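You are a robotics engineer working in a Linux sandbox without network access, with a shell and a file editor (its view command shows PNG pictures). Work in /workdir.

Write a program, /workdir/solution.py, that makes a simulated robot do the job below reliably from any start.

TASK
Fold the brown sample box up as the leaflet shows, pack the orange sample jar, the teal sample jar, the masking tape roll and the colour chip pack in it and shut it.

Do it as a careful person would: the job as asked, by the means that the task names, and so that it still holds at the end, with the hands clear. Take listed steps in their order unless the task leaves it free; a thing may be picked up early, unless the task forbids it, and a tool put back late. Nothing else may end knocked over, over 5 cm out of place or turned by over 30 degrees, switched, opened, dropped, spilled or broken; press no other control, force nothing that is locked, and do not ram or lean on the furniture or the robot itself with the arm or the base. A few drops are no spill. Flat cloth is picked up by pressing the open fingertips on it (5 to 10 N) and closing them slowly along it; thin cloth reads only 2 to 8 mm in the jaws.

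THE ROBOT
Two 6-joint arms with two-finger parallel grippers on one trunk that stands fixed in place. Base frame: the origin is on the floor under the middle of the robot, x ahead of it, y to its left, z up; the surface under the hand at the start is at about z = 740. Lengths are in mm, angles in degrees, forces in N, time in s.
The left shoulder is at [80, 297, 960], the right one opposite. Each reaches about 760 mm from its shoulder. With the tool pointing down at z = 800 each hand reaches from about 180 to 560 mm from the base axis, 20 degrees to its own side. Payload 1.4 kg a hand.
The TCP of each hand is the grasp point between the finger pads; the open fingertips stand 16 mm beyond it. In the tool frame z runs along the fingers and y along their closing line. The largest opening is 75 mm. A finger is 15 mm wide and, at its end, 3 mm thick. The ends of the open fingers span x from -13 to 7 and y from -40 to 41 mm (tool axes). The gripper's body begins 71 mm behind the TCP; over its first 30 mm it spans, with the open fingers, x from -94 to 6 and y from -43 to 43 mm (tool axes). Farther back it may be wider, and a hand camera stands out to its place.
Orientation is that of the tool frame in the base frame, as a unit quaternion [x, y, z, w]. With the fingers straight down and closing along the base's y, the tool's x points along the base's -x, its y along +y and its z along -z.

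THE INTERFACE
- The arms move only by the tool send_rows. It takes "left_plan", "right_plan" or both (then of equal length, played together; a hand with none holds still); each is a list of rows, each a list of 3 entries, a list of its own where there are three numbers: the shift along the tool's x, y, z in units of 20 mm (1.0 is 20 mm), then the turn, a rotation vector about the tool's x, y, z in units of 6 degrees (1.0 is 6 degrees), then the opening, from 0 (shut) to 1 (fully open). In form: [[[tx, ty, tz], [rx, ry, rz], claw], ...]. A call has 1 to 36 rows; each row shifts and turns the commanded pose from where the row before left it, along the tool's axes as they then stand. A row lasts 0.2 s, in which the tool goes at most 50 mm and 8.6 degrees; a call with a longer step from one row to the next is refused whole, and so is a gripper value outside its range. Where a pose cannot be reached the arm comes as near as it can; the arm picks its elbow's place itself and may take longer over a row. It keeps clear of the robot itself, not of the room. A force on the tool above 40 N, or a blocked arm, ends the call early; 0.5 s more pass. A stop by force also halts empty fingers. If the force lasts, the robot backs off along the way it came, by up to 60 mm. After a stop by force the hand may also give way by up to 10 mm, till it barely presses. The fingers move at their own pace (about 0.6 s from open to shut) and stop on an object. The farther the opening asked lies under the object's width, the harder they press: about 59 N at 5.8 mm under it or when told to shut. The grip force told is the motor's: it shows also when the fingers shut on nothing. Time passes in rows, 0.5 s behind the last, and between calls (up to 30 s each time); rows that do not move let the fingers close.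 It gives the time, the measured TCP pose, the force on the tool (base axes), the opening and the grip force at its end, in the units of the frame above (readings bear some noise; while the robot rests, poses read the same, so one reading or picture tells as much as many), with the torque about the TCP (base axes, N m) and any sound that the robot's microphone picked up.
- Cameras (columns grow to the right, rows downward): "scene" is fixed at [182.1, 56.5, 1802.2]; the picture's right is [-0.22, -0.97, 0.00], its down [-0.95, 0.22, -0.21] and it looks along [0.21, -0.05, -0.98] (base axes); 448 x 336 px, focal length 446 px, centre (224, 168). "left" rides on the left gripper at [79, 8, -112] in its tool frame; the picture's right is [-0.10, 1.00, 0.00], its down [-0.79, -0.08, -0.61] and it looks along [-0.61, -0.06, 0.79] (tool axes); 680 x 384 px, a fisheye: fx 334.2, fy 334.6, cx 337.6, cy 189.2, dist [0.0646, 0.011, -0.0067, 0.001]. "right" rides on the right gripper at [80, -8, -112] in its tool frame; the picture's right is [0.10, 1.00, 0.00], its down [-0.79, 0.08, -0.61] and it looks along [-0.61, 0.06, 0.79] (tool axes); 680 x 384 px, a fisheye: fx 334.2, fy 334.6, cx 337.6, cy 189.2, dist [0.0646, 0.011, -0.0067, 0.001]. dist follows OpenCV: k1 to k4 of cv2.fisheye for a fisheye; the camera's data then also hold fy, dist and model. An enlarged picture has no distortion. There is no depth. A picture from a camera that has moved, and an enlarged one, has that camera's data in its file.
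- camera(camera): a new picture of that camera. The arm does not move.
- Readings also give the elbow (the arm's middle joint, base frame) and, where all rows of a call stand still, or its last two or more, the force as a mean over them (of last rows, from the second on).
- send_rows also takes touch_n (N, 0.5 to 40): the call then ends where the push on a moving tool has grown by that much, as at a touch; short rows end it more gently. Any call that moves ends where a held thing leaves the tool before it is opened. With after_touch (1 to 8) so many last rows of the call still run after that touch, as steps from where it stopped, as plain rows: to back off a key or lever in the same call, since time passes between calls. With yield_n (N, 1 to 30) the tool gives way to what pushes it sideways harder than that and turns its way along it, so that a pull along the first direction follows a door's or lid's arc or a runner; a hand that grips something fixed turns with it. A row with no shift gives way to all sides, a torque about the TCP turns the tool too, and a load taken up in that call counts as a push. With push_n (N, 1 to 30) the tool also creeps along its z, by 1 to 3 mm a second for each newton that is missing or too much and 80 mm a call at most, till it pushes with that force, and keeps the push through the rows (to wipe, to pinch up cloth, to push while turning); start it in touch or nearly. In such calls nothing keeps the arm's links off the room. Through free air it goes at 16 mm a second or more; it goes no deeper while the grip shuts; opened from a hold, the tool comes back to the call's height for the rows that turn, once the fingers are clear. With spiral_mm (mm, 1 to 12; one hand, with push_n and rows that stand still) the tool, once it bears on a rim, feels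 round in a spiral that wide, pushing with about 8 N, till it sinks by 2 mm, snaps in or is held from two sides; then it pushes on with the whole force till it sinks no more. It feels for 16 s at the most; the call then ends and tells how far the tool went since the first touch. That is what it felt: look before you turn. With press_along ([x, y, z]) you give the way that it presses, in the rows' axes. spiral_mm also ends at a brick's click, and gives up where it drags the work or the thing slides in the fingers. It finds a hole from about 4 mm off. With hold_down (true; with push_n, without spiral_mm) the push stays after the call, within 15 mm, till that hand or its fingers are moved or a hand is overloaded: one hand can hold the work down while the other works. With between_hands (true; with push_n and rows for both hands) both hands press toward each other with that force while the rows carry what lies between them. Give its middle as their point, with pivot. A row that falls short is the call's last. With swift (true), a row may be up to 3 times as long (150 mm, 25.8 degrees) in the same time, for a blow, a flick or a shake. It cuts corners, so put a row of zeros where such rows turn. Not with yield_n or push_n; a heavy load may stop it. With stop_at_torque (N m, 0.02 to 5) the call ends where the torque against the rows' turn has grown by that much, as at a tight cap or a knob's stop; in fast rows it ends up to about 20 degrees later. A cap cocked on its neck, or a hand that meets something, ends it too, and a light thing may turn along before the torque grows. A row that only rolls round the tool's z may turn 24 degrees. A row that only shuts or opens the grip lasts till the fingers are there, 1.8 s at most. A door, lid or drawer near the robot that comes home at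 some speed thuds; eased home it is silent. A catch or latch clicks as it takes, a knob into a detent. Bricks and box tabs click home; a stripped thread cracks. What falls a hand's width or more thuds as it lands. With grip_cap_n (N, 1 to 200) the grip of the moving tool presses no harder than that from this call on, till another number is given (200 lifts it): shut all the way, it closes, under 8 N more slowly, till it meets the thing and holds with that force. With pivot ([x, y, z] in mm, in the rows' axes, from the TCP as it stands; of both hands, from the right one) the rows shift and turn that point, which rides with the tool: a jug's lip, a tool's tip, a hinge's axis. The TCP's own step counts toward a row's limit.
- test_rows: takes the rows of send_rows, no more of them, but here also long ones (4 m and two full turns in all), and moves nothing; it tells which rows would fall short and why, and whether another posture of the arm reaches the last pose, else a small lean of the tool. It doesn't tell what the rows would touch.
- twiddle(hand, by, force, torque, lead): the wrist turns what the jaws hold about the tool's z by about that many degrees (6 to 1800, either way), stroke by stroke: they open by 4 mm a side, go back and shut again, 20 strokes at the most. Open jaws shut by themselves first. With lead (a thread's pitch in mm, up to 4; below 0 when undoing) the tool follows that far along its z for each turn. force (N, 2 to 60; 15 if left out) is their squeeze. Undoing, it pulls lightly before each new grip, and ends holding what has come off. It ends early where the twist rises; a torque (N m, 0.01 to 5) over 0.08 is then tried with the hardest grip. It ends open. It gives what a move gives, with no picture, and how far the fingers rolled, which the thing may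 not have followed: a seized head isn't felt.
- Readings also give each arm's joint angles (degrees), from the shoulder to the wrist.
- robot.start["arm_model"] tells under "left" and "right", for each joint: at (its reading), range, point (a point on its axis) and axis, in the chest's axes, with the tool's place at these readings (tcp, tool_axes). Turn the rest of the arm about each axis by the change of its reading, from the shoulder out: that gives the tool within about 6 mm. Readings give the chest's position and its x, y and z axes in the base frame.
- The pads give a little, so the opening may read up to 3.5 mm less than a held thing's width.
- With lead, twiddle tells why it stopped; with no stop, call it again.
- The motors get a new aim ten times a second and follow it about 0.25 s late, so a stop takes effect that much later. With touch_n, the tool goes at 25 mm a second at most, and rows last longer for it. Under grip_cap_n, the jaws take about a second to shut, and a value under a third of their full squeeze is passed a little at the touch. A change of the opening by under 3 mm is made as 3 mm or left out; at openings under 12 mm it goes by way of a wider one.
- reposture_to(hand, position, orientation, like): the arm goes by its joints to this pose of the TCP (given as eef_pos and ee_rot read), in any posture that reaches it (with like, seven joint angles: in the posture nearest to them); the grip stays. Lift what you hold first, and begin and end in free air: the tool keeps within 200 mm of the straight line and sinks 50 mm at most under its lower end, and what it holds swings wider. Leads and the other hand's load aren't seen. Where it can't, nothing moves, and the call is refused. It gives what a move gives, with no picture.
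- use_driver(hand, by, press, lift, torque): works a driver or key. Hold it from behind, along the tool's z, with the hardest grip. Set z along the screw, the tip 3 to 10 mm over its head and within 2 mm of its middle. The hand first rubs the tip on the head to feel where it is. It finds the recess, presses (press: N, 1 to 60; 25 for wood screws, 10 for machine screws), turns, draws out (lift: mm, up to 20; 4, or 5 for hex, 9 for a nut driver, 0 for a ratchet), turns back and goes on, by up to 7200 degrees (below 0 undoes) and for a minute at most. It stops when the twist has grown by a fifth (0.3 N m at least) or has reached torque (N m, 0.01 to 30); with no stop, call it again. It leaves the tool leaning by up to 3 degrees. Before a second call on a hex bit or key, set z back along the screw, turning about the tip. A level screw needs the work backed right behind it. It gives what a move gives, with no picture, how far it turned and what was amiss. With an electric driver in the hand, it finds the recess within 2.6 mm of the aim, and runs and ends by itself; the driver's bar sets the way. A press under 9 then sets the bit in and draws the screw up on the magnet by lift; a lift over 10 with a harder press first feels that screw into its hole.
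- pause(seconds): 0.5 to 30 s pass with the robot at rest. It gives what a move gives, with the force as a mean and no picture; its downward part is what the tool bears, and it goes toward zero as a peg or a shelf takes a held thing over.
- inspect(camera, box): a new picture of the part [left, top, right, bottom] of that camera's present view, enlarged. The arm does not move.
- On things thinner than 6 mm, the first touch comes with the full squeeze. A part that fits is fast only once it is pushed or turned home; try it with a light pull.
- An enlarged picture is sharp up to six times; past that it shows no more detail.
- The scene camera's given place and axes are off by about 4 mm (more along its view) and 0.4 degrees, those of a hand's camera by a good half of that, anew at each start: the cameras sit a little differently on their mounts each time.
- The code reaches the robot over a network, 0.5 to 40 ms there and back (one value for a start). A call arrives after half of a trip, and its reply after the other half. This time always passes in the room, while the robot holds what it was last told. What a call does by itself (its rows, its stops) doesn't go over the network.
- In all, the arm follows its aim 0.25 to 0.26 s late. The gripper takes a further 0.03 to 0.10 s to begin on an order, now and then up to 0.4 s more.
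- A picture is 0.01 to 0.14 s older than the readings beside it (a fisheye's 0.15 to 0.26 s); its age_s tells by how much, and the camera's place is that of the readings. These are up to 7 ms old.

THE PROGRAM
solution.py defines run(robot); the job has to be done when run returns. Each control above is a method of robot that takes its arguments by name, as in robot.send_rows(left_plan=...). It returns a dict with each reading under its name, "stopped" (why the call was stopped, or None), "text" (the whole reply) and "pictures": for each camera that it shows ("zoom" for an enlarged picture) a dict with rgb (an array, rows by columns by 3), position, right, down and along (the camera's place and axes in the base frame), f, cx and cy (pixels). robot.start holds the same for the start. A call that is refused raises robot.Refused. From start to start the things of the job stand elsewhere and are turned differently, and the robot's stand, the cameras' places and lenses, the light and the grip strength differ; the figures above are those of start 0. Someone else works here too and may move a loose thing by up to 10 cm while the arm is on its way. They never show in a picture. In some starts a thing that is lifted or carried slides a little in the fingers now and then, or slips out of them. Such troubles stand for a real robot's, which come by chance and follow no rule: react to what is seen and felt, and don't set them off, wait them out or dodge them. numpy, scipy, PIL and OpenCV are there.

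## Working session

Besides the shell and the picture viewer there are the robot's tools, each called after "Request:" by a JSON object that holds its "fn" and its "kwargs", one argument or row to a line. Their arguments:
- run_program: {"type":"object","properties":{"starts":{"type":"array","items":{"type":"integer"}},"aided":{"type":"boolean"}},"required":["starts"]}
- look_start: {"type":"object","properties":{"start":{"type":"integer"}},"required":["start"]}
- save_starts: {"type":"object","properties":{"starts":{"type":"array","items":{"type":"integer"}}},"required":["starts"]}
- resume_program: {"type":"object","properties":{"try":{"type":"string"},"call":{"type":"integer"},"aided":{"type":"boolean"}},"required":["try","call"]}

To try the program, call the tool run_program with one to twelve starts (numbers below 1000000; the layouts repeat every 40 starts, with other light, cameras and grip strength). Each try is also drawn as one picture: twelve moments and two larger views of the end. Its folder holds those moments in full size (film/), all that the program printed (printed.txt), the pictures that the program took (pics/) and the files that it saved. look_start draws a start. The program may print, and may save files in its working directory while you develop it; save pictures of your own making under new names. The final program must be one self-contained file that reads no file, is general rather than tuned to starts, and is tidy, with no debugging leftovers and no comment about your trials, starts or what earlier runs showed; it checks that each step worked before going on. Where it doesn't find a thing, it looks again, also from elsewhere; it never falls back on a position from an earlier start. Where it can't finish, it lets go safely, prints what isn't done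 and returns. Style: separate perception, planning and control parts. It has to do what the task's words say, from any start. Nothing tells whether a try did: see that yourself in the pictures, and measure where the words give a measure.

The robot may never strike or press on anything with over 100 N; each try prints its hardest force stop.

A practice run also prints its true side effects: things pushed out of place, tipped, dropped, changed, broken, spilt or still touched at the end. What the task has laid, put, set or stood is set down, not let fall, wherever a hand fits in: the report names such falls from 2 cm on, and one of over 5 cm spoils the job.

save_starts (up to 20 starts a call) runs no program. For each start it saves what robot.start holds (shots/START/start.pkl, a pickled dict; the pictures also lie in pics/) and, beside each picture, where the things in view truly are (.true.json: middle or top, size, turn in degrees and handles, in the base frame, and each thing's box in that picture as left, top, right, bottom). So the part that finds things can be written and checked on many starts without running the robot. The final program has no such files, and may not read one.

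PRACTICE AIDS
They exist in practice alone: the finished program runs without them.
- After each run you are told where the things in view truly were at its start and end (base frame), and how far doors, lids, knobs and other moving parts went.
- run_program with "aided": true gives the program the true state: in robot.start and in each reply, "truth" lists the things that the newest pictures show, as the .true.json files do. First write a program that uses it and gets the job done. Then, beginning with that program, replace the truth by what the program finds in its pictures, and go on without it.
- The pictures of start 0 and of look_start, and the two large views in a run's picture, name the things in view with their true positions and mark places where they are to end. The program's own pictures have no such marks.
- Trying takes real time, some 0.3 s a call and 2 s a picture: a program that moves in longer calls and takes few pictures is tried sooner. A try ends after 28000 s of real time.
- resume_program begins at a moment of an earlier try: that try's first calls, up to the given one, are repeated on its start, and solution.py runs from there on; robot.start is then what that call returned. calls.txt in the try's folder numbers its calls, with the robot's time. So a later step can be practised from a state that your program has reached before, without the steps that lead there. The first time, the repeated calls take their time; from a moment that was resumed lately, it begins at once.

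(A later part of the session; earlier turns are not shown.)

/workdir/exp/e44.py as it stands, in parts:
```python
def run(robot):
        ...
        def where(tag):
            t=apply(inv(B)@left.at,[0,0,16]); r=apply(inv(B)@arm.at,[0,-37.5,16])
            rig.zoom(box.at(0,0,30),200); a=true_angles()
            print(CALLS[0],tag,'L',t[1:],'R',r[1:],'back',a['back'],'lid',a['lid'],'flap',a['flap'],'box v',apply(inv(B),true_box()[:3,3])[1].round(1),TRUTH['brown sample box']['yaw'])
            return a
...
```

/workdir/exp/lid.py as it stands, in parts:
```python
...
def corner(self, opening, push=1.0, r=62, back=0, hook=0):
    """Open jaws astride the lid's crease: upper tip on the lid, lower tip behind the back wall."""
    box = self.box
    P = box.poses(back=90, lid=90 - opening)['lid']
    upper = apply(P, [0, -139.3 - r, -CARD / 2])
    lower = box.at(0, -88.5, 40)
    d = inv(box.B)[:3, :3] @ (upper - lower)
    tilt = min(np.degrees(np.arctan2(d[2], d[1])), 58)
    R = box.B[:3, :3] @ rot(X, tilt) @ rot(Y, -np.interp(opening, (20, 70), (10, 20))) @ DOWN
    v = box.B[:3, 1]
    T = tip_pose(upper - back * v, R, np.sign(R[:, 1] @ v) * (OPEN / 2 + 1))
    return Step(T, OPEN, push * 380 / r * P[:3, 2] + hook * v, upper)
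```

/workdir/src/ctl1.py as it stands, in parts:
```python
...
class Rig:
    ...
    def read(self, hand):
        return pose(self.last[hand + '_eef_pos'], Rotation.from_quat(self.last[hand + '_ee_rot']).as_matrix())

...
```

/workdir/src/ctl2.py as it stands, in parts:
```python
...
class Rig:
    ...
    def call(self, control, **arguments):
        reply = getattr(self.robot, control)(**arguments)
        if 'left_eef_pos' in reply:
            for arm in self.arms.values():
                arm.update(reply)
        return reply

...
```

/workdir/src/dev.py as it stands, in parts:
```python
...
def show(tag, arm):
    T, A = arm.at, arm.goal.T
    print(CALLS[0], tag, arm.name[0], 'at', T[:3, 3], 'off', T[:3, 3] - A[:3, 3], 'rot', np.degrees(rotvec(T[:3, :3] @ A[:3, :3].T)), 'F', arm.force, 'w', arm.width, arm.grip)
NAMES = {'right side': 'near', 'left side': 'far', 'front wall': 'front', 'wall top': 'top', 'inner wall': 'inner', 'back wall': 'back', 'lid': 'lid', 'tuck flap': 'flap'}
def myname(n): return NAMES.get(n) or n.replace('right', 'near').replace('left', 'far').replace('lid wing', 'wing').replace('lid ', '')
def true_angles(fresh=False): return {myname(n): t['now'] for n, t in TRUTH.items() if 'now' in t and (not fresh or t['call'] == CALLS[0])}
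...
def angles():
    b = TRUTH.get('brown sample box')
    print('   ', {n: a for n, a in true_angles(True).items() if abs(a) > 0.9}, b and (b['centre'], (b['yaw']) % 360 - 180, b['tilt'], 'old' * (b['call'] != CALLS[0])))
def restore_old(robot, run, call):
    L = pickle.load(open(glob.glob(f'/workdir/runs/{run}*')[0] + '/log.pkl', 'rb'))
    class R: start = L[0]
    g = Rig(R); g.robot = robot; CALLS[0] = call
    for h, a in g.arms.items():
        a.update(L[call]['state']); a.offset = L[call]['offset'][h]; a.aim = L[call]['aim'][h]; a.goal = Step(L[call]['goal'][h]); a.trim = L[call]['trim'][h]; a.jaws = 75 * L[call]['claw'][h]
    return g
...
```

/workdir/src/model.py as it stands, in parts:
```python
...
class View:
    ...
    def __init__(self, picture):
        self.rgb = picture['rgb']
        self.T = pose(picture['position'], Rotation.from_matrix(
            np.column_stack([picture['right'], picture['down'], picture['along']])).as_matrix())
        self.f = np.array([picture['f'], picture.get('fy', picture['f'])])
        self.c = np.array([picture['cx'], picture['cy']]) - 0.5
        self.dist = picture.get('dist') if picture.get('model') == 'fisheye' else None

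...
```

View /workdir/tmp/a.png

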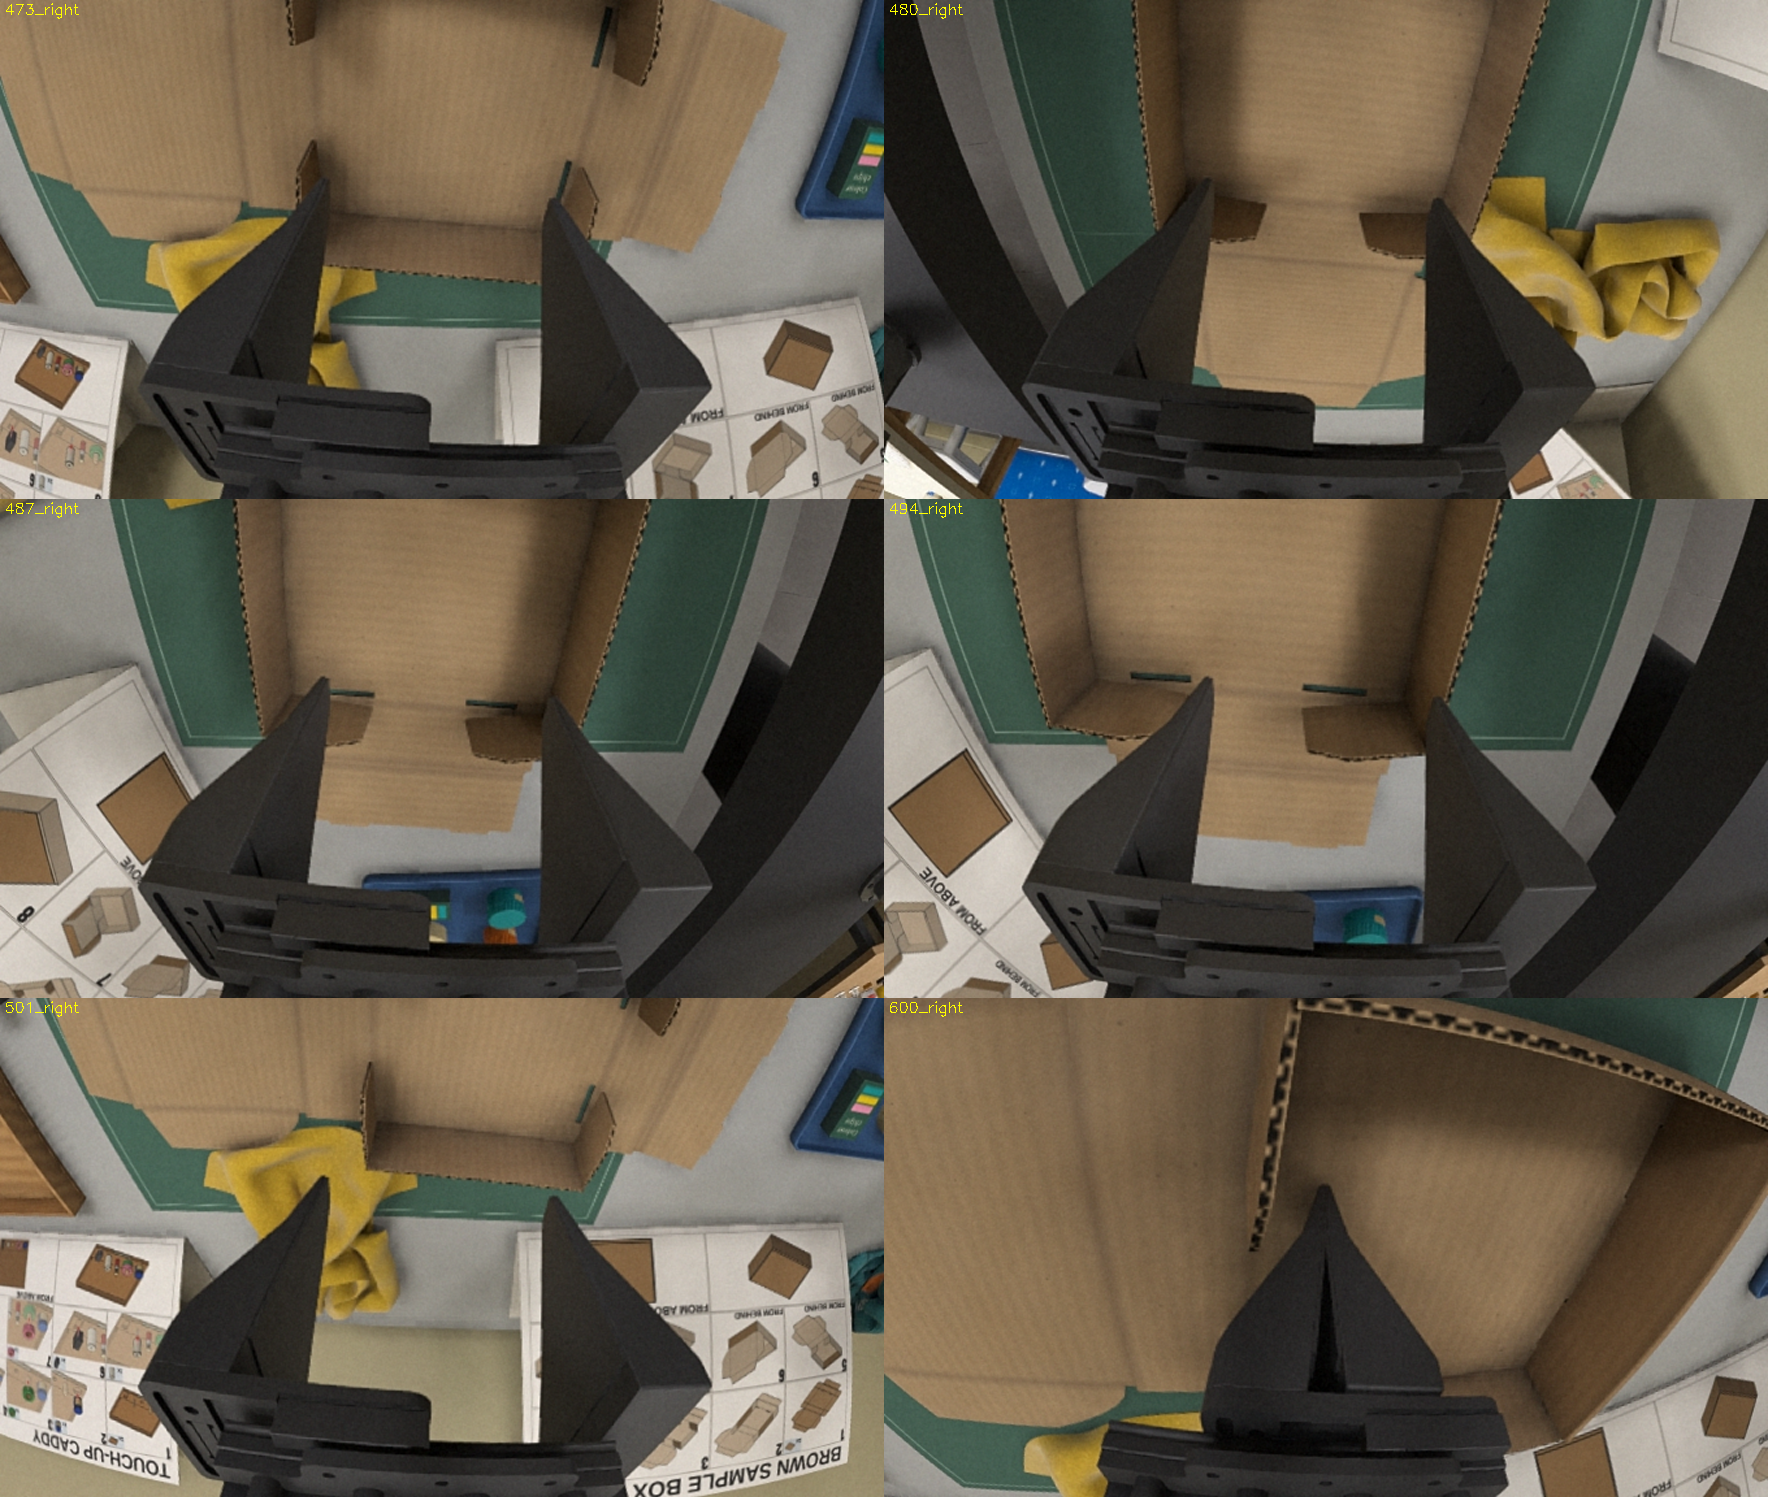

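```bash
mkdir -p /workdir/fin && cd /workdir && cat > fin/a_geometry.py <<'EOF'
"""Folds a mailer box from its flat blank, packs four things from a tray into it and shuts it.

Lengths are in mm, angles in degrees, forces in N. The parts of this file: geometry, the model of
the box, perception, control of the arms, planning of hand poses, and the job itself.
"""
import itertools
import re

import cv2
import numpy as np
from scipy import ndimage
from scipy.optimize import least_squares
from scipy.spatial.transform import Rotation


class Failure(Exception):
    """A step of the job could not be done."""


# ---------------------------------------------------------------- geometry

X, Y, Z = np.eye(3)
TABLE = 740.0
OPEN = 75.0
TIP = 16.0
SIDE = {'left': 1, 'right': -1}
LIMITS = np.array([[-148, 173], [-88, 118], [2, 175], [-88, 88], [2, 178], [-118, 118]], float)


def unit(v):
    v = np.asarray(v, float)
    return v / np.maximum(np.linalg.norm(v, axis=-1, keepdims=True), 1e-9)


def sin(degrees):
    return np.sin(np.radians(degrees))


def cos(degrees):
    return np.cos(np.radians(degrees))


def bearing(x, y):
    return np.degrees(np.arctan2(y, x))


def rot(axis, degrees):
    return cv2.Rodrigues(unit(axis) * np.radians(degrees))[0]


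def rotvec(R):
    return np.degrees(Rotation.from_matrix(R).as_rotvec())


def pose(p=(0, 0, 0), R=None):
    T = np.eye(4)
    T[:3, 3] = p
    if R is not None:
        T[:3, :3] = R
    return T


def nudge(x):
    """Pose from three shifts and a rotation vector."""
    return pose(x[:3], cv2.Rodrigues(np.radians(np.array(x[3:6], float)))[0])


def inv(T):
    return pose(-T[:3, :3].T @ T[:3, 3], T[:3, :3].T)


def apply(T, points):
    return np.asarray(points, float) @ T[:3, :3].T + T[:3, 3]


def about(point, axis, degrees):
    R = rot(axis, degrees)
    return pose(point - R @ point, R)


def axes(z, x):
    """Tool orientation whose fingers point along z and whose camera side faces x."""
    z = unit(z)
    x = unit(np.asarray(x, float) - np.dot(x, z) * z)
    return np.column_stack([x, np.cross(z, x), z])


DOWN = axes(-Z, -X)


def tip_pose(tip, R, y=0.0):
    """Tool pose that puts a fingertip, y along the closing line from the middle, at a point."""
    return pose(np.asarray(tip, float) - R @ np.array([0, y, TIP]), R)


def blend(A, B, s):
    R = A[:3, :3] @ cv2.Rodrigues(np.radians(s * rotvec(A[:3, :3].T @ B[:3, :3])))[0]
    return pose((1 - s) * A[:3, 3] + s * B[:3, 3], R)


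def gap(A, B):
    return np.linalg.norm(A[:3, 3] - B[:3, 3]), np.linalg.norm(rotvec(A[:3, :3].T @ B[:3, :3]))


def solve_arm(hand, T):
    """Elbow-up joint angles for a tool pose, and the length by which the arm could still stretch."""
    s = SIDE[hand]
    R = T[:3, :3]
    w = T[:3, 3] - 166.3 * R[:, 2] - 44 * R[:, 0] - [60, 300 * s, 960]
    yaw = np.arctan2(w[1], w[0])
    c, n = np.cos(yaw), np.sin(yaw)
    local = np.array([[c, n, 0], [-n, c, 0], [0, 0, 1]]) @ R
    z = local[:, 2]
    pitch = np.arctan2(z[0], z[2]) % (2 * np.pi)
    swing = np.arccos(min(max(-s * z[1], -1), 1))
    e = np.array([np.cos(pitch), 0, -np.sin(pitch)])
    roll = s * np.arctan2(local[:, 1] @ e, local[:, 0] @ e)
    r, h = np.hypot(w[0], w[1]) - 20 - 74 * np.sin(pitch), w[2] - 74 * np.cos(pitch)
    a, b, crank = 264.0, np.hypot(60, 245), np.arctan2(60, 245)
    d = np.hypot(r, h)
    bend = np.arccos(min(max((d * d - a * a - b * b) / (2 * a * b), -1), 1))
    shoulder = np.arctan2(r, h) - np.arctan2(b * np.sin(bend), a + b * np.cos(bend))
    elbow = bend + crank
    return np.degrees([-s * yaw, shoulder, elbow, pitch - shoulder - elbow, swing, roll]), a + b - d


def joints(hand, T):
    return solve_arm(hand, T)[0]


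def linkage(hand, q):
    """Tool pose for six joint angles, with a point on each joint's axis and that axis."""
    s = SIDE[hand]
    rest = np.array([[60, 300 * s, 960], [80, 300 * s, 960], [80, 300 * s, 1224], [20, 300 * s, 1469],
                     [20, 300 * s, 1543], [20, 300 * s, 1543]], float)
    T, points, directions = np.eye(4), [], []
    for point, axis, angle in zip(rest, (-s * Z, Y, Y, Y, -s * X, Y), q):
        points.append(apply(T, point))
        directions.append(T[:3, :3] @ axis)
        T = T @ about(point, axis, angle)
    return T @ pose([64, 133.7 * s, 1543], axes(-s * Y, X)), np.array(points), np.array(directions)


def chain(hand, q):
    return linkage(hand, q)[0]


def joint_torques(hand, q, wrench):
    """Torques (N m) with which the tool exerts a force (N) and a moment about the TCP (N mm)."""
    T, points, directions = linkage(hand, q)
    return ((np.cross(T[:3, 3] - points, wrench[:3]) + wrench[3:]) * directions).sum(1) / 1000


def body_clearance(T):
    """Distance of the hand from the platform and the columns that carry the arms."""
    balls = apply(T, [[-15, 0, -13], [87, 0, -121], [-41, 0, -68]])
    platform = np.linalg.norm(np.maximum(balls[:, ::2] - [152, 847], 0), axis=1) - [53, 27, 79]
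    wrist = apply(T, [-44, 0, -166])
    return min(platform.min(), np.hypot(wrist[0] - 84, abs(wrist[1]) - 300) - 61)
EOF
cat > fin/b_model.py <<'EOF'


# ---------------------------------------------------------------- model of the box
# The blank's frame: u across it, v toward the front wall, z = 0 in the middle of the card.
# Parts on the side of negative u, toward the robot, are called near.

CARD = 3.0


def mirrored(half):
    return half + [(-u, v) for u, v in half[::-1]]


def build_panels():
    """name -> (parent, point on the crease, crease axis, outline)."""
    panels = {
        'base': (None, None, None, mirrored([(91.5, -86.6), (91.5, 86.6)])),
        'front': ('base', (0, 86.6), X, mirrored([(91.5, 86.6), (93.3, 93), (93.3, 139.6)])),
        'top': ('front', (0, 139.6), X, mirrored([(89.3, 139.6), (89.0, 146.4)])),
        'inner': ('top', (0, 146.4), X, mirrored([(89.0, 146.4), (86.2, 198.2)])),
        'back': ('base', (0, -86.6), -X, mirrored([(91.8, -139.3), (91.8, -86.6)])),
        'lid': ('back', (0, -139.3), -X, mirrored([(88, -302.5), (88, -139.3)])),
        'flap': ('lid', (0, -302.5), -X, mirrored([(70.8, -348.2), (82.5, -302.5)])),
    }
    side = [(91.5, -84), (145, -84), (145, 84), (91.5, 84)]
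    wing = [(87.1, -296.3), (132.2, -279.3), (132.2, -197), (124, -179.7), (114.8, -164.3), (105.8, -154.5),
            (96.7, -148.3), (87.1, -146.7)]
    ear = [(95.2, 83.3), (143.3, 83.3), (143.3, 123.5), (133.4, 143.6), (95.2, 143.6)]
    for name, s in (('far', 1), ('near', -1)):
        panels[name] = ('base', (91.5 * s, 0), -s * Y, [(s * u, v) for u, v in side][::s])
        panels[name + ' wing'] = ('lid', (87.1 * s, 0), -s * Y, [(s * u, v) for u, v in wing][::s])
        for end, t in (('front', 1), ('back', -1)):
            panels[f'{name} {end} ear'] = (name, (0, 83.3 * t), t * X, [(s * u, t * v) for u, v in ear][::s * t])
    return panels


PANELS = build_panels()
HINGES = list(PANELS)[1:]


def lineage(name):
    """A panel and all that carry it."""
    return [name] + lineage(PANELS[name][0]) if name else []


def rest_angle(held):
    """Where a crease springs back to after it was held at an angle."""
    return 0.68 * (held - 16)


def box_pose(x, y, turn):
    return pose([x, y, TABLE + CARD / 2], rot(Z, turn))


class Box:
    """Where the blank lies and how far each crease is folded."""

    def __init__(self, B, angles=()):
        self.B, self.angles = B, {**dict.fromkeys(HINGES, 0.0), **dict(angles)}

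    def changed(self, B=None, **angles):
        return Box(self.B if B is None else B, {**self.angles, **angles})

    @property
    def place(self):
        return self.B[0, 3], self.B[1, 3], bearing(*self.B[:2, 0])

    def at(self, u, v, z=0.0):
        return apply(self.B, [u, v, z])

    def poses(self):
        poses = {'base': self.B}
        for name in HINGES:
            parent, point, axis, _ = PANELS[name]
            poses[name] = poses[parent] @ about(np.array([*point, 0.0]), axis, self.angles[name])
        return poses

    def crease(self, name, along=0.0):
        parent, point, axis, _ = PANELS[name]
        P = self.poses()[parent]
        return apply(P, np.array([*point, 0.0]) + along * np.abs(axis)), P[:3, :3] @ axis

    def carried(self, name, T, **angles):
        """Where a pose that rides on a panel goes when creases turn to new angles."""
        return self.changed(**angles).poses()[name] @ inv(self.poses()[name]) @ T
EOF
cat > fin/c_vision.py <<'EOF'


# ---------------------------------------------------------------- perception

def ramp(x, low, high):
    return np.clip((x - low) / (high - low), 0, 1)


def blur(image, sigma):
    return cv2.GaussianBlur(image.astype(np.float32), (0, 0), sigma)


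def sample(image, pixels):
    """Values at pixel positions; zero outside the picture."""
    return ndimage.map_coordinates(image, [pixels[..., 1], pixels[..., 0]], order=1)


class View:
    """A picture with its camera; `free` marks the pixels that the camera's own hand does not hide."""

    def __init__(self, picture):
        self.rgb = picture['rgb']
        self.T = pose(picture['position'], Rotation.from_matrix(
            np.column_stack([picture['right'], picture['down'], picture['along']])).as_matrix())
        self.f = np.array([picture['f'], picture.get('fy', picture['f'])])
        self.c = np.array([picture['cx'], picture['cy']]) - 0.5
        self.dist = picture.get('dist') if picture.get('model') == 'fisheye' else None
        self.free = np.pad(np.ones(np.array(self.rgb.shape[:2]) - 6, np.float32), 3)

    @property
    def eye(self):
        return self.T[:3, 3]

    def project(self, points):
        p = apply(inv(self.T), points)
        if self.dist is None:
            return p[..., :2] / np.maximum(p[..., 2:], 1e-3) * self.f + self.c
        r = np.maximum(np.hypot(p[..., 0], p[..., 1]), 1e-9)
        t = np.minimum(np.arctan2(r, p[..., 2]), 1.6)
        return p[..., :2] * (t * self.stretch(t) / r)[..., None] * self.f + self.c

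    def stretch(self, t):
        k, t2 = self.dist, t * t
        return 1 + t2 * (k[0] + t2 * (k[1] + t2 * (k[2] + t2 * k[3])))

    def rays(self, pixels):
        m = (np.asarray(pixels, float) - self.c) / self.f
        if self.dist is None:
            d = np.concatenate([m, np.ones_like(m[..., :1])], -1)
        else:
            t = r = np.maximum(np.hypot(m[..., 0], m[..., 1]), 1e-9)
            for _ in range(8):
                t = r / self.stretch(t)
            d = np.concatenate([m * (np.sin(t) / r)[..., None], np.cos(t)[..., None]], -1)
        return unit(d) @ self.T[:3, :3].T

    def on_plane(self, pixels, z):
        d = self.rays(pixels)
        return self.eye + d * ((z - self.eye[2]) / d[..., 2:])

    def hide_hand(self, T, width):
        """Marks the fingers and the body of a hand as hidden."""
        profile = [(0, -6), (20, -23), (40, -40), (54, -58), (64, -78), (72, -98), (82, -98)]
        parts = [list(itertools.product((-96, 8), np.linspace(-50, 50, 5), (-64, -100)))]
        for side in (1, -1):
            parts.append([(x, side * (width / 2 + y), TIP - s) for s, back in profile
                          for x in (8, back) for y in (0, 3 + 0.33 * s)])
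        mask = np.zeros(self.free.shape, np.uint8)
        for part in parts:
            cv2.fillConvexPoly(mask, cv2.convexHull(self.project(apply(T, part)).astype(np.int32)), 1)
        self.free[cv2.dilate(mask, np.ones((15, 15))) > 0] = 0

    def chroma(self):
        """Logarithms of red over green, of green over blue and of the brightness."""
        level = np.log(blur(self.rgb, 0.6) + 4)
        return level[..., 0] - level[..., 1], level[..., 1] - level[..., 2], level.mean(-1)


def outline_samples(spacing=5.0):
    """Points along all panels' outlines: panel, place, direction, outward normal, and whether flutes show."""
    rows = []
    for index, (_, _, _, outline) in enumerate(PANELS.values()):
        corners = np.c_[outline, np.zeros(len(outline))]
        for a, b in zip(corners, np.roll(corners, -1, 0)):
            count, along = int(np.linalg.norm(b - a) / spacing), unit(b - a)
            outward = np.cross(along, Z)
            for s in (np.arange(count) + 0.5) / max(count, 1):
                point = a + s * (b - a)
                joined = any(cv2.pointPolygonTest(np.float32(other[3]), (point + 0.7 * outward)[:2].tolist(), False) > 0
                             for other in PANELS.values())
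                rows.append((index, point, along, outward, abs(along[1]) > 0.6 and not joined))
    return [np.array(column) for column in zip(*rows)]


def panel_planes(outline):
    """Outward normals and offsets of the planes that bound a panel."""
    corners = np.c_[outline, np.zeros(len(outline))]
    normals = unit(np.cross(np.roll(corners, -1, 0) - corners, Z))
    return np.r_[normals, [Z, -Z]], np.r_[(normals * corners).sum(1), CARD / 2, CARD / 2]


SAMPLES = outline_samples()
PLANES = {name: panel_planes(panel[3]) for name, panel in PANELS.items()}
CARRIES = np.array([[hinge in lineage(name) for hinge in HINGES] for name in PANELS])


def first_hit(poses, eye, points):
    """Where each ray from the eye meets the card, as a share of the way to its point (inf: nowhere)."""
    nearest = np.full(len(points), np.inf)
    for name, (normals, offsets) in PLANES.items():
        P = poses[name]
        turned = normals @ P[:3, :3].T
        rate = turned @ (points - eye).T
        share = (offsets - turned @ (eye - P[:3, 3]))[:, None] / np.where(abs(rate) < 1e-9, 1e-9, rate)
        enter, leave = np.where(rate < 0, share, 0).max(0), np.where(rate >= 0, share, np.inf).min(0)
        nearest = np.where(enter < leave, np.minimum(nearest, enter), nearest)
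    return nearest


class Marks:
    """What a picture should show of a box: its outline, and cut edges with their dark flutes."""

    def __init__(self, view, box, every=1):
        poses = box.poses()
        panel, point, along, outward, fluted = (column[::every] for column in SAMPLES)
        P = np.array(list(poses.values()))[panel]
        turn = lambda vectors: np.einsum('nij,nj->ni', P[:, :3, :3], vectors)
        point, along, outward, up = turn(point) + P[:, :3, 3], turn(along), turn(outward), P[:, :3, 2]
        seen = sample(view.free, view.project(point)) > 0.9
        sight = unit(view.eye - point)
        facing, above = (sight * outward).sum(1), (sight * up).sum(1)
        face = np.where(facing * above > 0, -1, 1) * np.sign(above) * np.sign(above * facing + 1e-9) ** 2
        face = np.where(facing > 0, -np.sign(above), np.sign(above))[:, None] * up
        rim, away = point + CARD / 2 * face, outward + face
        outline = np.flatnonzero(seen)
        for distance in (0.4, 3.0):
            outline = outline[np.isinf(first_hit(poses, view.eye, rim[outline] + distance * away[outline]))]
        flutes = np.flatnonzero(seen & fluted & (facing > 0.4))
        flutes = flutes[first_hit(poses, view.eye, point[flutes] + 0.4 * outward[flutes]) > 1]
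        index = np.r_[outline, flutes]
        self.panel, self.fluted = panel[index], np.arange(len(index)) >= len(outline)
        self.point = np.r_[rim[outline], point[flutes]]
        self.pixel = view.project(self.point)
        across = unit(view.project(self.point + along[index]) - self.pixel) @ [[0, 1], [-1, 0]]
        outside = view.project(self.point + 0.4 * away[index]) - self.pixel
        self.normal = across * np.sign((across * outside).sum(1))[:, None]


class Sight:
    """Fits the model of the box to one picture."""

    def __init__(self, view):
        self.view = view
        red, yellow, light = view.chroma()
        brown = (red > 0.1) & (red < 0.42) & (yellow > 0.12) & (yellow < 0.55) & (light > 4.2)
        usual = (np.median(red[brown]), np.median(yellow[brown])) if brown.sum() > 200 else (0.24, 0.31)
        red, yellow = red - usual[0], yellow - usual[1]
        self.card = (ramp(red, -0.2, -0.04) * ramp(yellow - 1.5 * np.maximum(red, 0), 0.55, 0.3)).astype(np.float32)
        filled = cv2.morphologyEx(light, cv2.MORPH_CLOSE, np.ones((7, 7)))
        self.holes = ramp(filled - light, 0.12, 0.6) * ramp(blur(self.card, 2), 0.1, 0.4)
        self.blurred = {}

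    def response(self, marks, pixels, scale):
        """How well pixels (marks by alternatives) show their marks, from 0 to 1."""
        if scale not in self.blurred:
            sigma = max(scale, 1.2)
            self.blurred[scale] = blur(self.card, 0.6 * scale), blur(self.holes, sigma) * (1.5 + 1.2 * sigma)
        card, holes = self.blurred[scale]
        step = 1.3 * scale * marks.normal[:, None]
        outline = sample(card, pixels - step) - sample(card, pixels + step)
        return np.where(marks.fluted[:, None], np.tanh(sample(holes, pixels)), outline)

    def merit(self, marks, pixels, scale):
        shown = sample(self.view.free, pixels) > 0.9
        return ((self.response(marks, pixels, scale) - 0.3) * shown).sum(0)

    def seek_place(self, box, reach, turn, scale):
        """The best place on the table within a reach and a turn of the present one."""
        marks = Marks(self.view, box, every=2)
        spacing = scale * np.linalg.norm(self.view.eye - box.at(0, 0)) / self.view.f[0]
        steps = lambda limit, step: np.linspace(-limit, limit, 2 * int(limit / step + 1) + 1)
        shifts = np.array(list(itertools.product(steps(reach, spacing), steps(reach, spacing), [0])))
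        middle, found = marks.point.mean(0) if len(marks.point) else box.at(0, 0), []
        for angle in steps(turn, 0.35 * spacing):
            D = about(middle, Z, angle)
            merit = self.merit(marks, self.view.project(apply(D, marks.point)[:, None] + shifts), scale)
            merit -= 0.5 * (np.linalg.norm(shifts, axis=1) / reach + abs(angle) / turn)
            found.append((merit.max(), angle, pose(shifts[merit.argmax()]) @ D))
        return box.changed(max(found, key=lambda entry: entry[:2])[2] @ box.B)

    def seek_angle(self, box, name, low, high):
        """The best angle of one crease."""
        def merit(angle):
            marks = Marks(self.view, box.changed(**{name: angle}), every=2)
            return self.merit(marks, marks.pixel[:, None], 3)[0] - 0.01 * abs(angle - box.angles[name])
        step = 1.5 if name in ('back', 'lid') else 4
        return box.changed(**{name: max(np.arange(low, high + step, step), key=merit)})

    def refine(self, box, loose=(), level=True, radii=(8, 5, 3, 2)):
        """Least squares on the marks. Gives the box, the covariance of its numbers and the share of marks found."""
        spread = [20, 20] + ([1.2, 0.3, 0.3] if level else [20, 8, 8]) + [8]
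        prior = np.diag(np.array(spread + [12 if name in loose else 1 for name in HINGES], float) ** -2)
        total = np.zeros(len(prior))
        for radius in radii:
            marks = Marks(self.view, box)
            offsets = np.arange(-radius, radius + 0.1, 0.25)
            pixels = marks.pixel[:, None] + offsets[:, None] * marks.normal[:, None]
            response = self.response(marks, pixels, 1) * (sample(self.view.free, pixels) > 0.9)
            best = (response * (1 - 0.3 * (offsets / radius) ** 2)).argmax(1)
            near = np.maximum(response - 0.7 * response[np.arange(len(best)), best, None], 0)
            near *= abs(offsets - offsets[best, None]) < 2.1
            miss = (near * offsets).sum(1) / np.maximum(near.sum(1), 1e-9)
            trust = ramp(response.max(1), 0.25, 0.6) * np.where(marks.fluted, 0.6, 1)
            J, change = self.jacobian(marks, box), np.zeros(len(prior))
            for _ in range(6):
                weight = trust / (1 + ((miss - J @ change) / (0.3 + 0.2 * radius)) ** 2)
                information = J.T @ (J * weight[:, None]) + prior
                change = np.linalg.solve(information, J.T @ (weight * miss) - prior @ total)
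            total += change
            box = Box(box.B @ nudge(change), {name: box.angles[name] + turn for name, turn in zip(HINGES, change[6:])})
        found = (trust > 0.2) & (abs(miss - J @ change) < 1.3)
        return Fit(box, np.linalg.inv(information), marks.panel, found)

    def jacobian(self, marks, box):
        """Pixels that each mark moves across itself for each mm and degree of the box's numbers."""
        pull = np.stack([((self.view.project(marks.point + 0.1 * axis) - marks.pixel) * marks.normal).sum(1) * 10
                         for axis in (X, Y, Z)], 1)
        swing = lambda point, axis: (np.cross(axis, marks.point - point) * pull).sum(1) * np.pi / 180
        poses, columns = box.poses(), list((pull @ box.B[:3, :3]).T)
        columns += [swing(box.B[:3, 3], axis) for axis in box.B[:3, :3].T]
        for name, carried in zip(HINGES, CARRIES[marks.panel].T):
            _, point, axis, _ = PANELS[name]
            columns.append(carried * swing(apply(poses[name], [*point, 0]), poses[name][:3, :3] @ axis))
        return np.array(columns).T


class Fit:
    """A box as fitted to a picture."""

    def __init__(self, box, covariance, panels, found):
        self.box, self.covariance, self.panels, self.found = box, covariance, panels, found

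    def share(self, name=None):
        """Share of the marks that were found: of all, or of those that a crease carries."""
        chosen = CARRIES[self.panels, HINGES.index(name)] if name else np.ones(len(self.found), bool)
        return self.found[chosen].sum() / (chosen.sum() + 2)

    def spread(self, name):
        index = 6 + HINGES.index(name)
        return np.sqrt(self.covariance[index, index])

    @property
    def firm(self):
        deviation = np.sqrt(np.diag(self.covariance))
        return self.share() > 0.55 and deviation[:2].max() < 1.5 and deviation[5] < 0.7
EOF
sed -i '/face = np.where(facing \* above > 0/d' fin/c_vision.py
cat > tools/v.py <<'EOF'
import pickle,sys,glob,json,time
for _f in ('a_geometry','b_model','c_vision'): exec(open(f'/workdir/fin/{_f}.py').read())
np.set_printoptions(precision=2,suppress=True,linewidth=200)
def load(run): return pickle.load(open(glob.glob(f'/workdir/runs/{run}*')[0]+'/log.pkl','rb'))
def tcp(st,h): return pose(st[h+'_eef_pos'],Rotation.from_quat(st[h+'_ee_rot']).as_matrix())
NAMES = {'right side': 'near', 'left side': 'far', 'front wall': 'front', 'wall top': 'top', 'inner wall': 'inner', 'back wall': 'back', 'lid': 'lid', 'tuck flap': 'flap'}
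def myname(n): n=n.replace('brown sample box ',''); return NAMES.get(n) or n.replace('right', 'near').replace('left', 'far').replace('lid wing', 'wing').replace('lid ', '')
def overlay(view,box,fit=None):
    im=view.rgb[:,:,::-1].copy(); im[view.free<0.5]//=2; im=cv2.resize(im,None,fx=2,fy=2,interpolation=cv2.INTER_CUBIC)
    m=Marks(view,box)
    for p,fl in zip(m.pixel,m.fluted): cv2.circle(im,tuple(((p*2+0.5)*8).astype(int)),10,(255,0,255) if fl else (0,255,0),-1,cv2.LINE_AA,3)
    return im
def grid(ims,cols,out='/workdir/tmp/a.png',sc=1):
    ims=[cv2.resize(i,None,fx=sc,fy=sc,interpolation=cv2.INTER_AREA if sc<1 else cv2.INTER_CUBIC) for i in ims]
    ims=[np.dstack([i]*3) if i.ndim==2 else i for i in ims]
    H=max(i.shape[0] for i in ims);W=max(i.shape[1] for i in ims)
    o=[cv2.copyMakeBorder(i,0,H-i.shape[0],0,W-i.shape[1],0) for i in ims]
    while len(o)%cols:o.append(o[0]*0)
    cv2.imwrite(out,np.vstack([np.hstack(o[i:i+cols]) for i in range(0,len(o),cols)]))
EOF
cat > tools/t1.py <<'EOF'
exec(open('/workdir/tools/v.py').read())
class Step: pass
L=load('062'); ims=[]
tr={'near back ear':87.4,'near':85.2,'far back ear':87.1,'far':85.1,'near front ear':82.8,'far front ear':86.5,'inner':19.2}
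for r in L:
    if r['control']!='camera': continue
    v=View(r['pictures']['right']); a=r['arms']['right']; T=v.T@inv(a['mount']); Tt=chain('right',joints('right',T)+a['offset']); v.T=Tt@a['mount']; v.hide_hand(Tt,r['right_width'])
    t0=time.time(); s=Sight(v); b=Box(box_pose(392+6,-173-7,-4+3),{k:x+4 for k,x in tr.items()})
    b=s.seek_place(b,15,6,5); t1=time.time(); b=s.seek_angle(b,'far front ear',-30,120); t2=time.time(); f=s.refine(b,list(tr)); t3=time.time()
    print(np.array(f.box.place),f.box.B[2,3].round(1),f.share().round(2),np.sqrt(np.diag(f.covariance))[:6],{k:(round(f.box.angles[k]-x,1),f.spread(k).round(1)) for k,x in tr.items()},np.array([t1-t0,t2-t1,t3-t2]))
    ims+=[overlay(v,f.box)]
    if len(ims)==1: ims+=[cv2.resize(np.uint8(np.dstack([s.card*120,s.card*120,s.holes*255])),None,fx=2,fy=2)]
grid(ims,2,sc=0.7)
EOF
python3 tools/t1.py | sed 's/np.float64//g'
```

```text
Traceback (most recent call last):
  File "/workdir/tools/t1.py", line 7, in <module>
    v=View(r['pictures']['right']); a=r['arms']['right']; T=v.T@inv(a['mount']); Tt=chain('right',joints('right',T)+a['offset']); v.T=Tt@a['mount']; v.hide_hand(Tt,r['right_width'])
                                                                                                                                                                    ~^^^^^^^^^^^^^^^
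KeyError: 'right_width'
```

View /workdir/tmp/a.png

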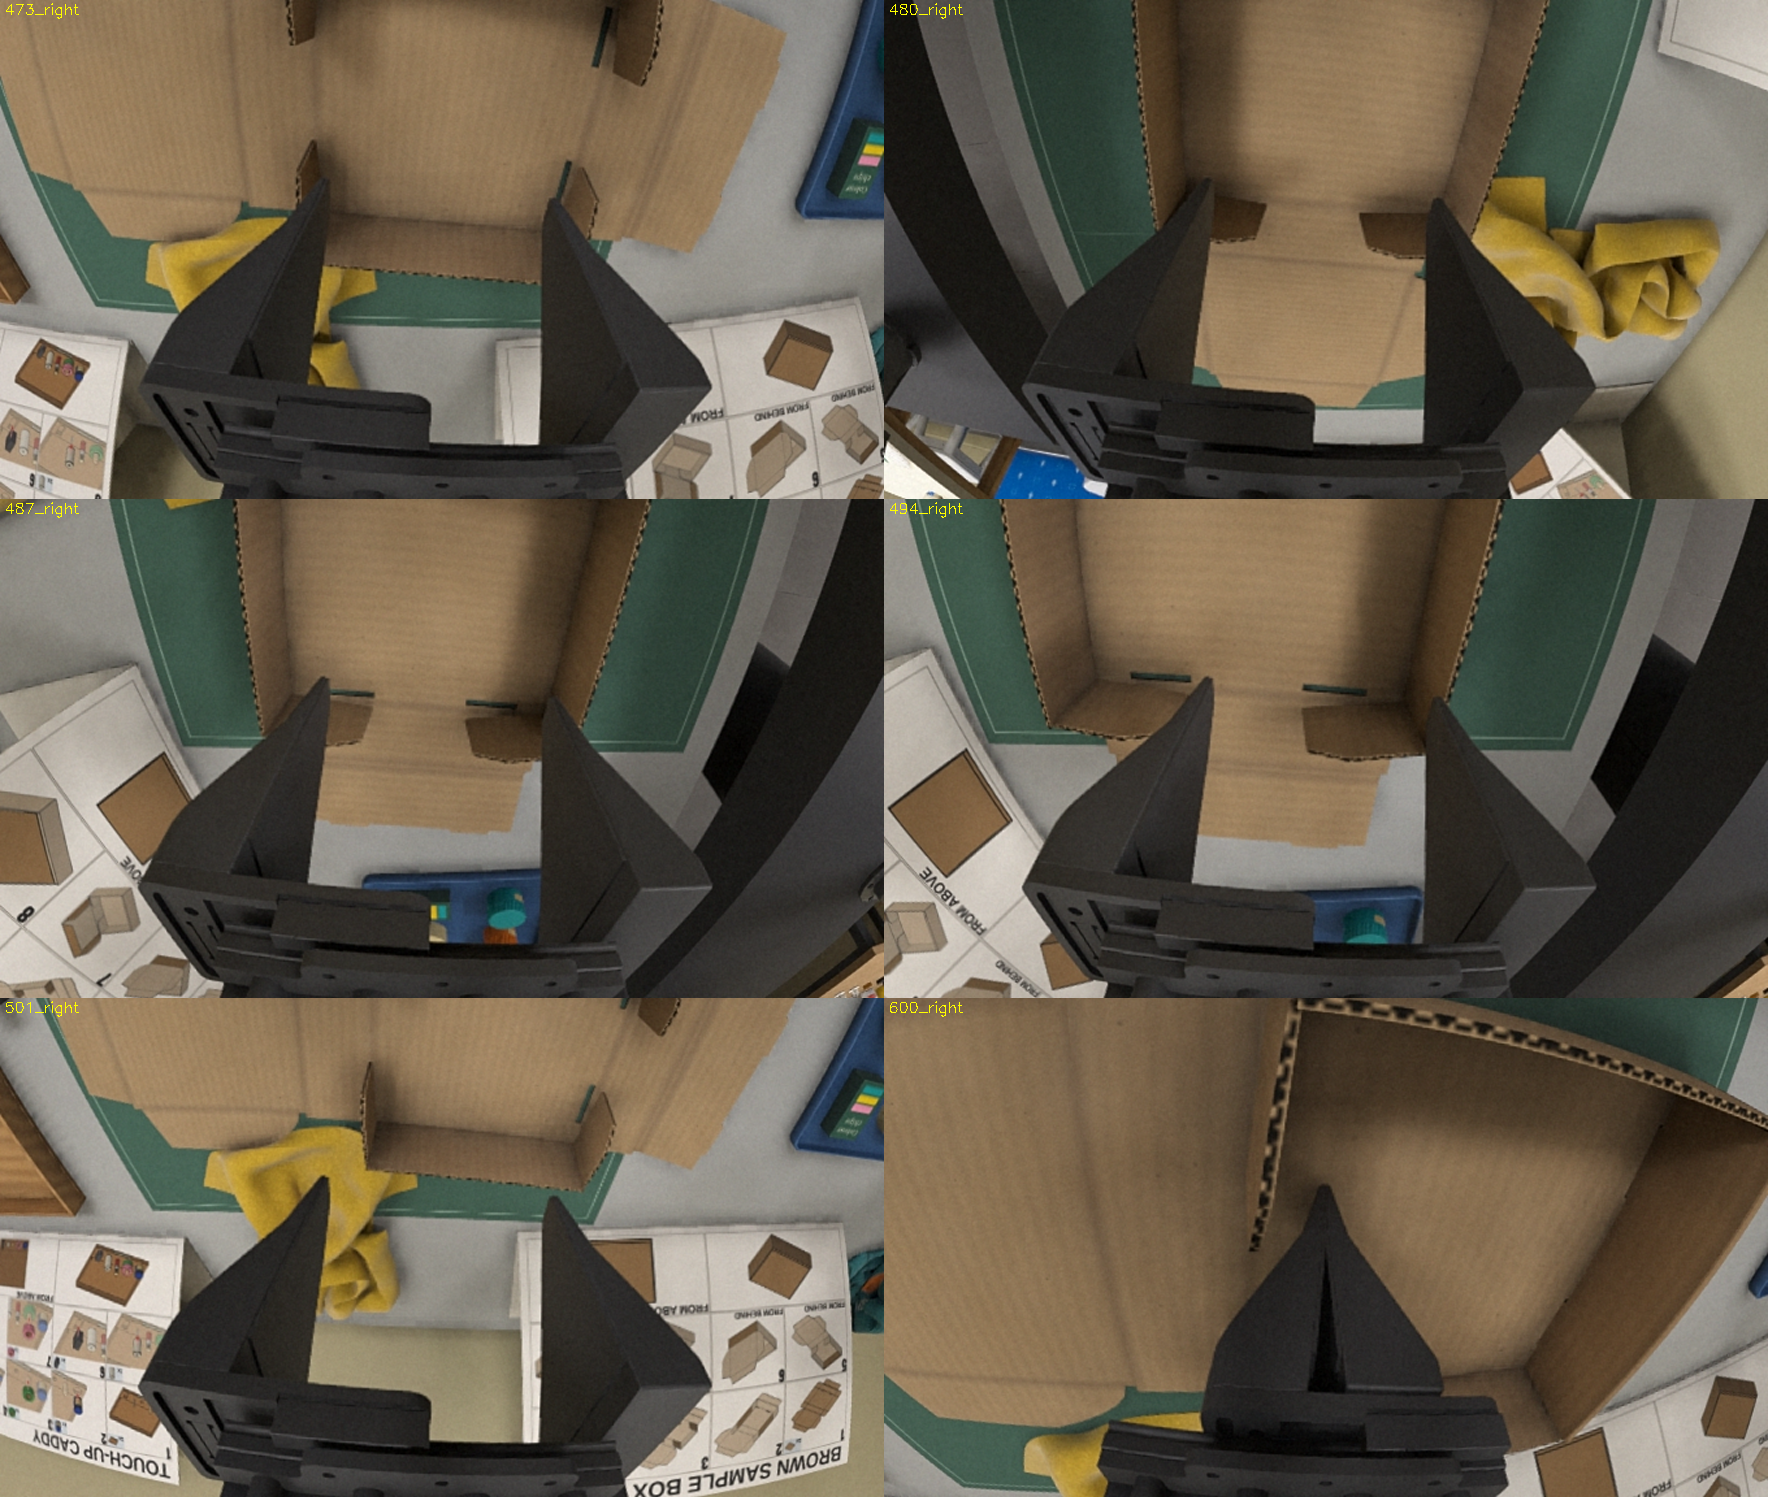

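```bash
cd /workdir && sed -i "s/r\['right_width'\]/a['width']/" tools/t1.py && python3 tools/t1.py | sed 's/np.float64//g'
```

```text
[ 390.63 -174.09   -4.71] 741.5 0.77 [0.23 0.55 0.75 0.22 0.22 0.08] {'near back ear': ((0.4), (1.4)), 'near': ((-1.7), (3.7)), 'far back ear': ((4.0), (12.0)), 'far': ((1.3), (0.8)), 'near front ear': ((0.8), (1.8)), 'far front ear': ((-0.3), (3.3)), 'inner': ((-0.1), (2.5))} [0.04 0.06 0.02]
[ 393.82 -174.2    -4.35] 741.4 0.8 [6.33 9.71 1.19 0.24 0.3  0.2 ] {'near back ear': ((2.8), (10.2)), 'near': ((-0.1), (7.2)), 'far back ear': ((4.0), (12.0)), 'far': ((0.5), (7.2)), 'near front ear': ((4.0), (12.0)), 'far front ear': ((3.5), (12.0)), 'inner': ((4.0), (12.0))} [0.03 0.06 0.01]
[ 393.16 -174.24   -4.33] 741.4 0.76 [0.98 2.62 1.18 0.24 0.27 0.19] {'near back ear': ((4.0), (12.0)), 'near': ((0.3), (1.1)), 'far back ear': ((4.0), (12.0)), 'far': ((-0.1), (1.5)), 'near front ear': ((1.5), (3.6)), 'far front ear': ((31.5), (12.0)), 'inner': ((-0.2), (3.6))} [0.02 0.05 0.01]
[ 392.22 -174.53   -4.57] 741.5 0.85 [0.7  0.87 0.96 0.23 0.25 0.21] {'near back ear': ((4.0), (12.0)), 'near': ((-0.1), (0.9)), 'far back ear': ((4.0), (12.0)), 'far': ((-0.2), (1.2)), 'near front ear': ((-0.1), (1.1)), 'far front ear': ((-0.6), (2.0)), 'inner': ((0.5), (2.6))} [0.03 0.06 0.02]
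[ 392.52 -175.99   -4.39] 741.3 0.69 [0.41 0.6  0.66 0.21 0.22 0.13] {'near back ear': ((4.0), (12.0)), 'near': ((1.2), (9.2)), 'far back ear': ((0.1), (1.1)), 'far': ((0.8), (0.7)), 'near front ear': ((-1.9), (4.6)), 'far front ear': ((-0.3), (1.3)), 'inner': ((0.5), (2.4))} [0.03 0.06 0.02]
```

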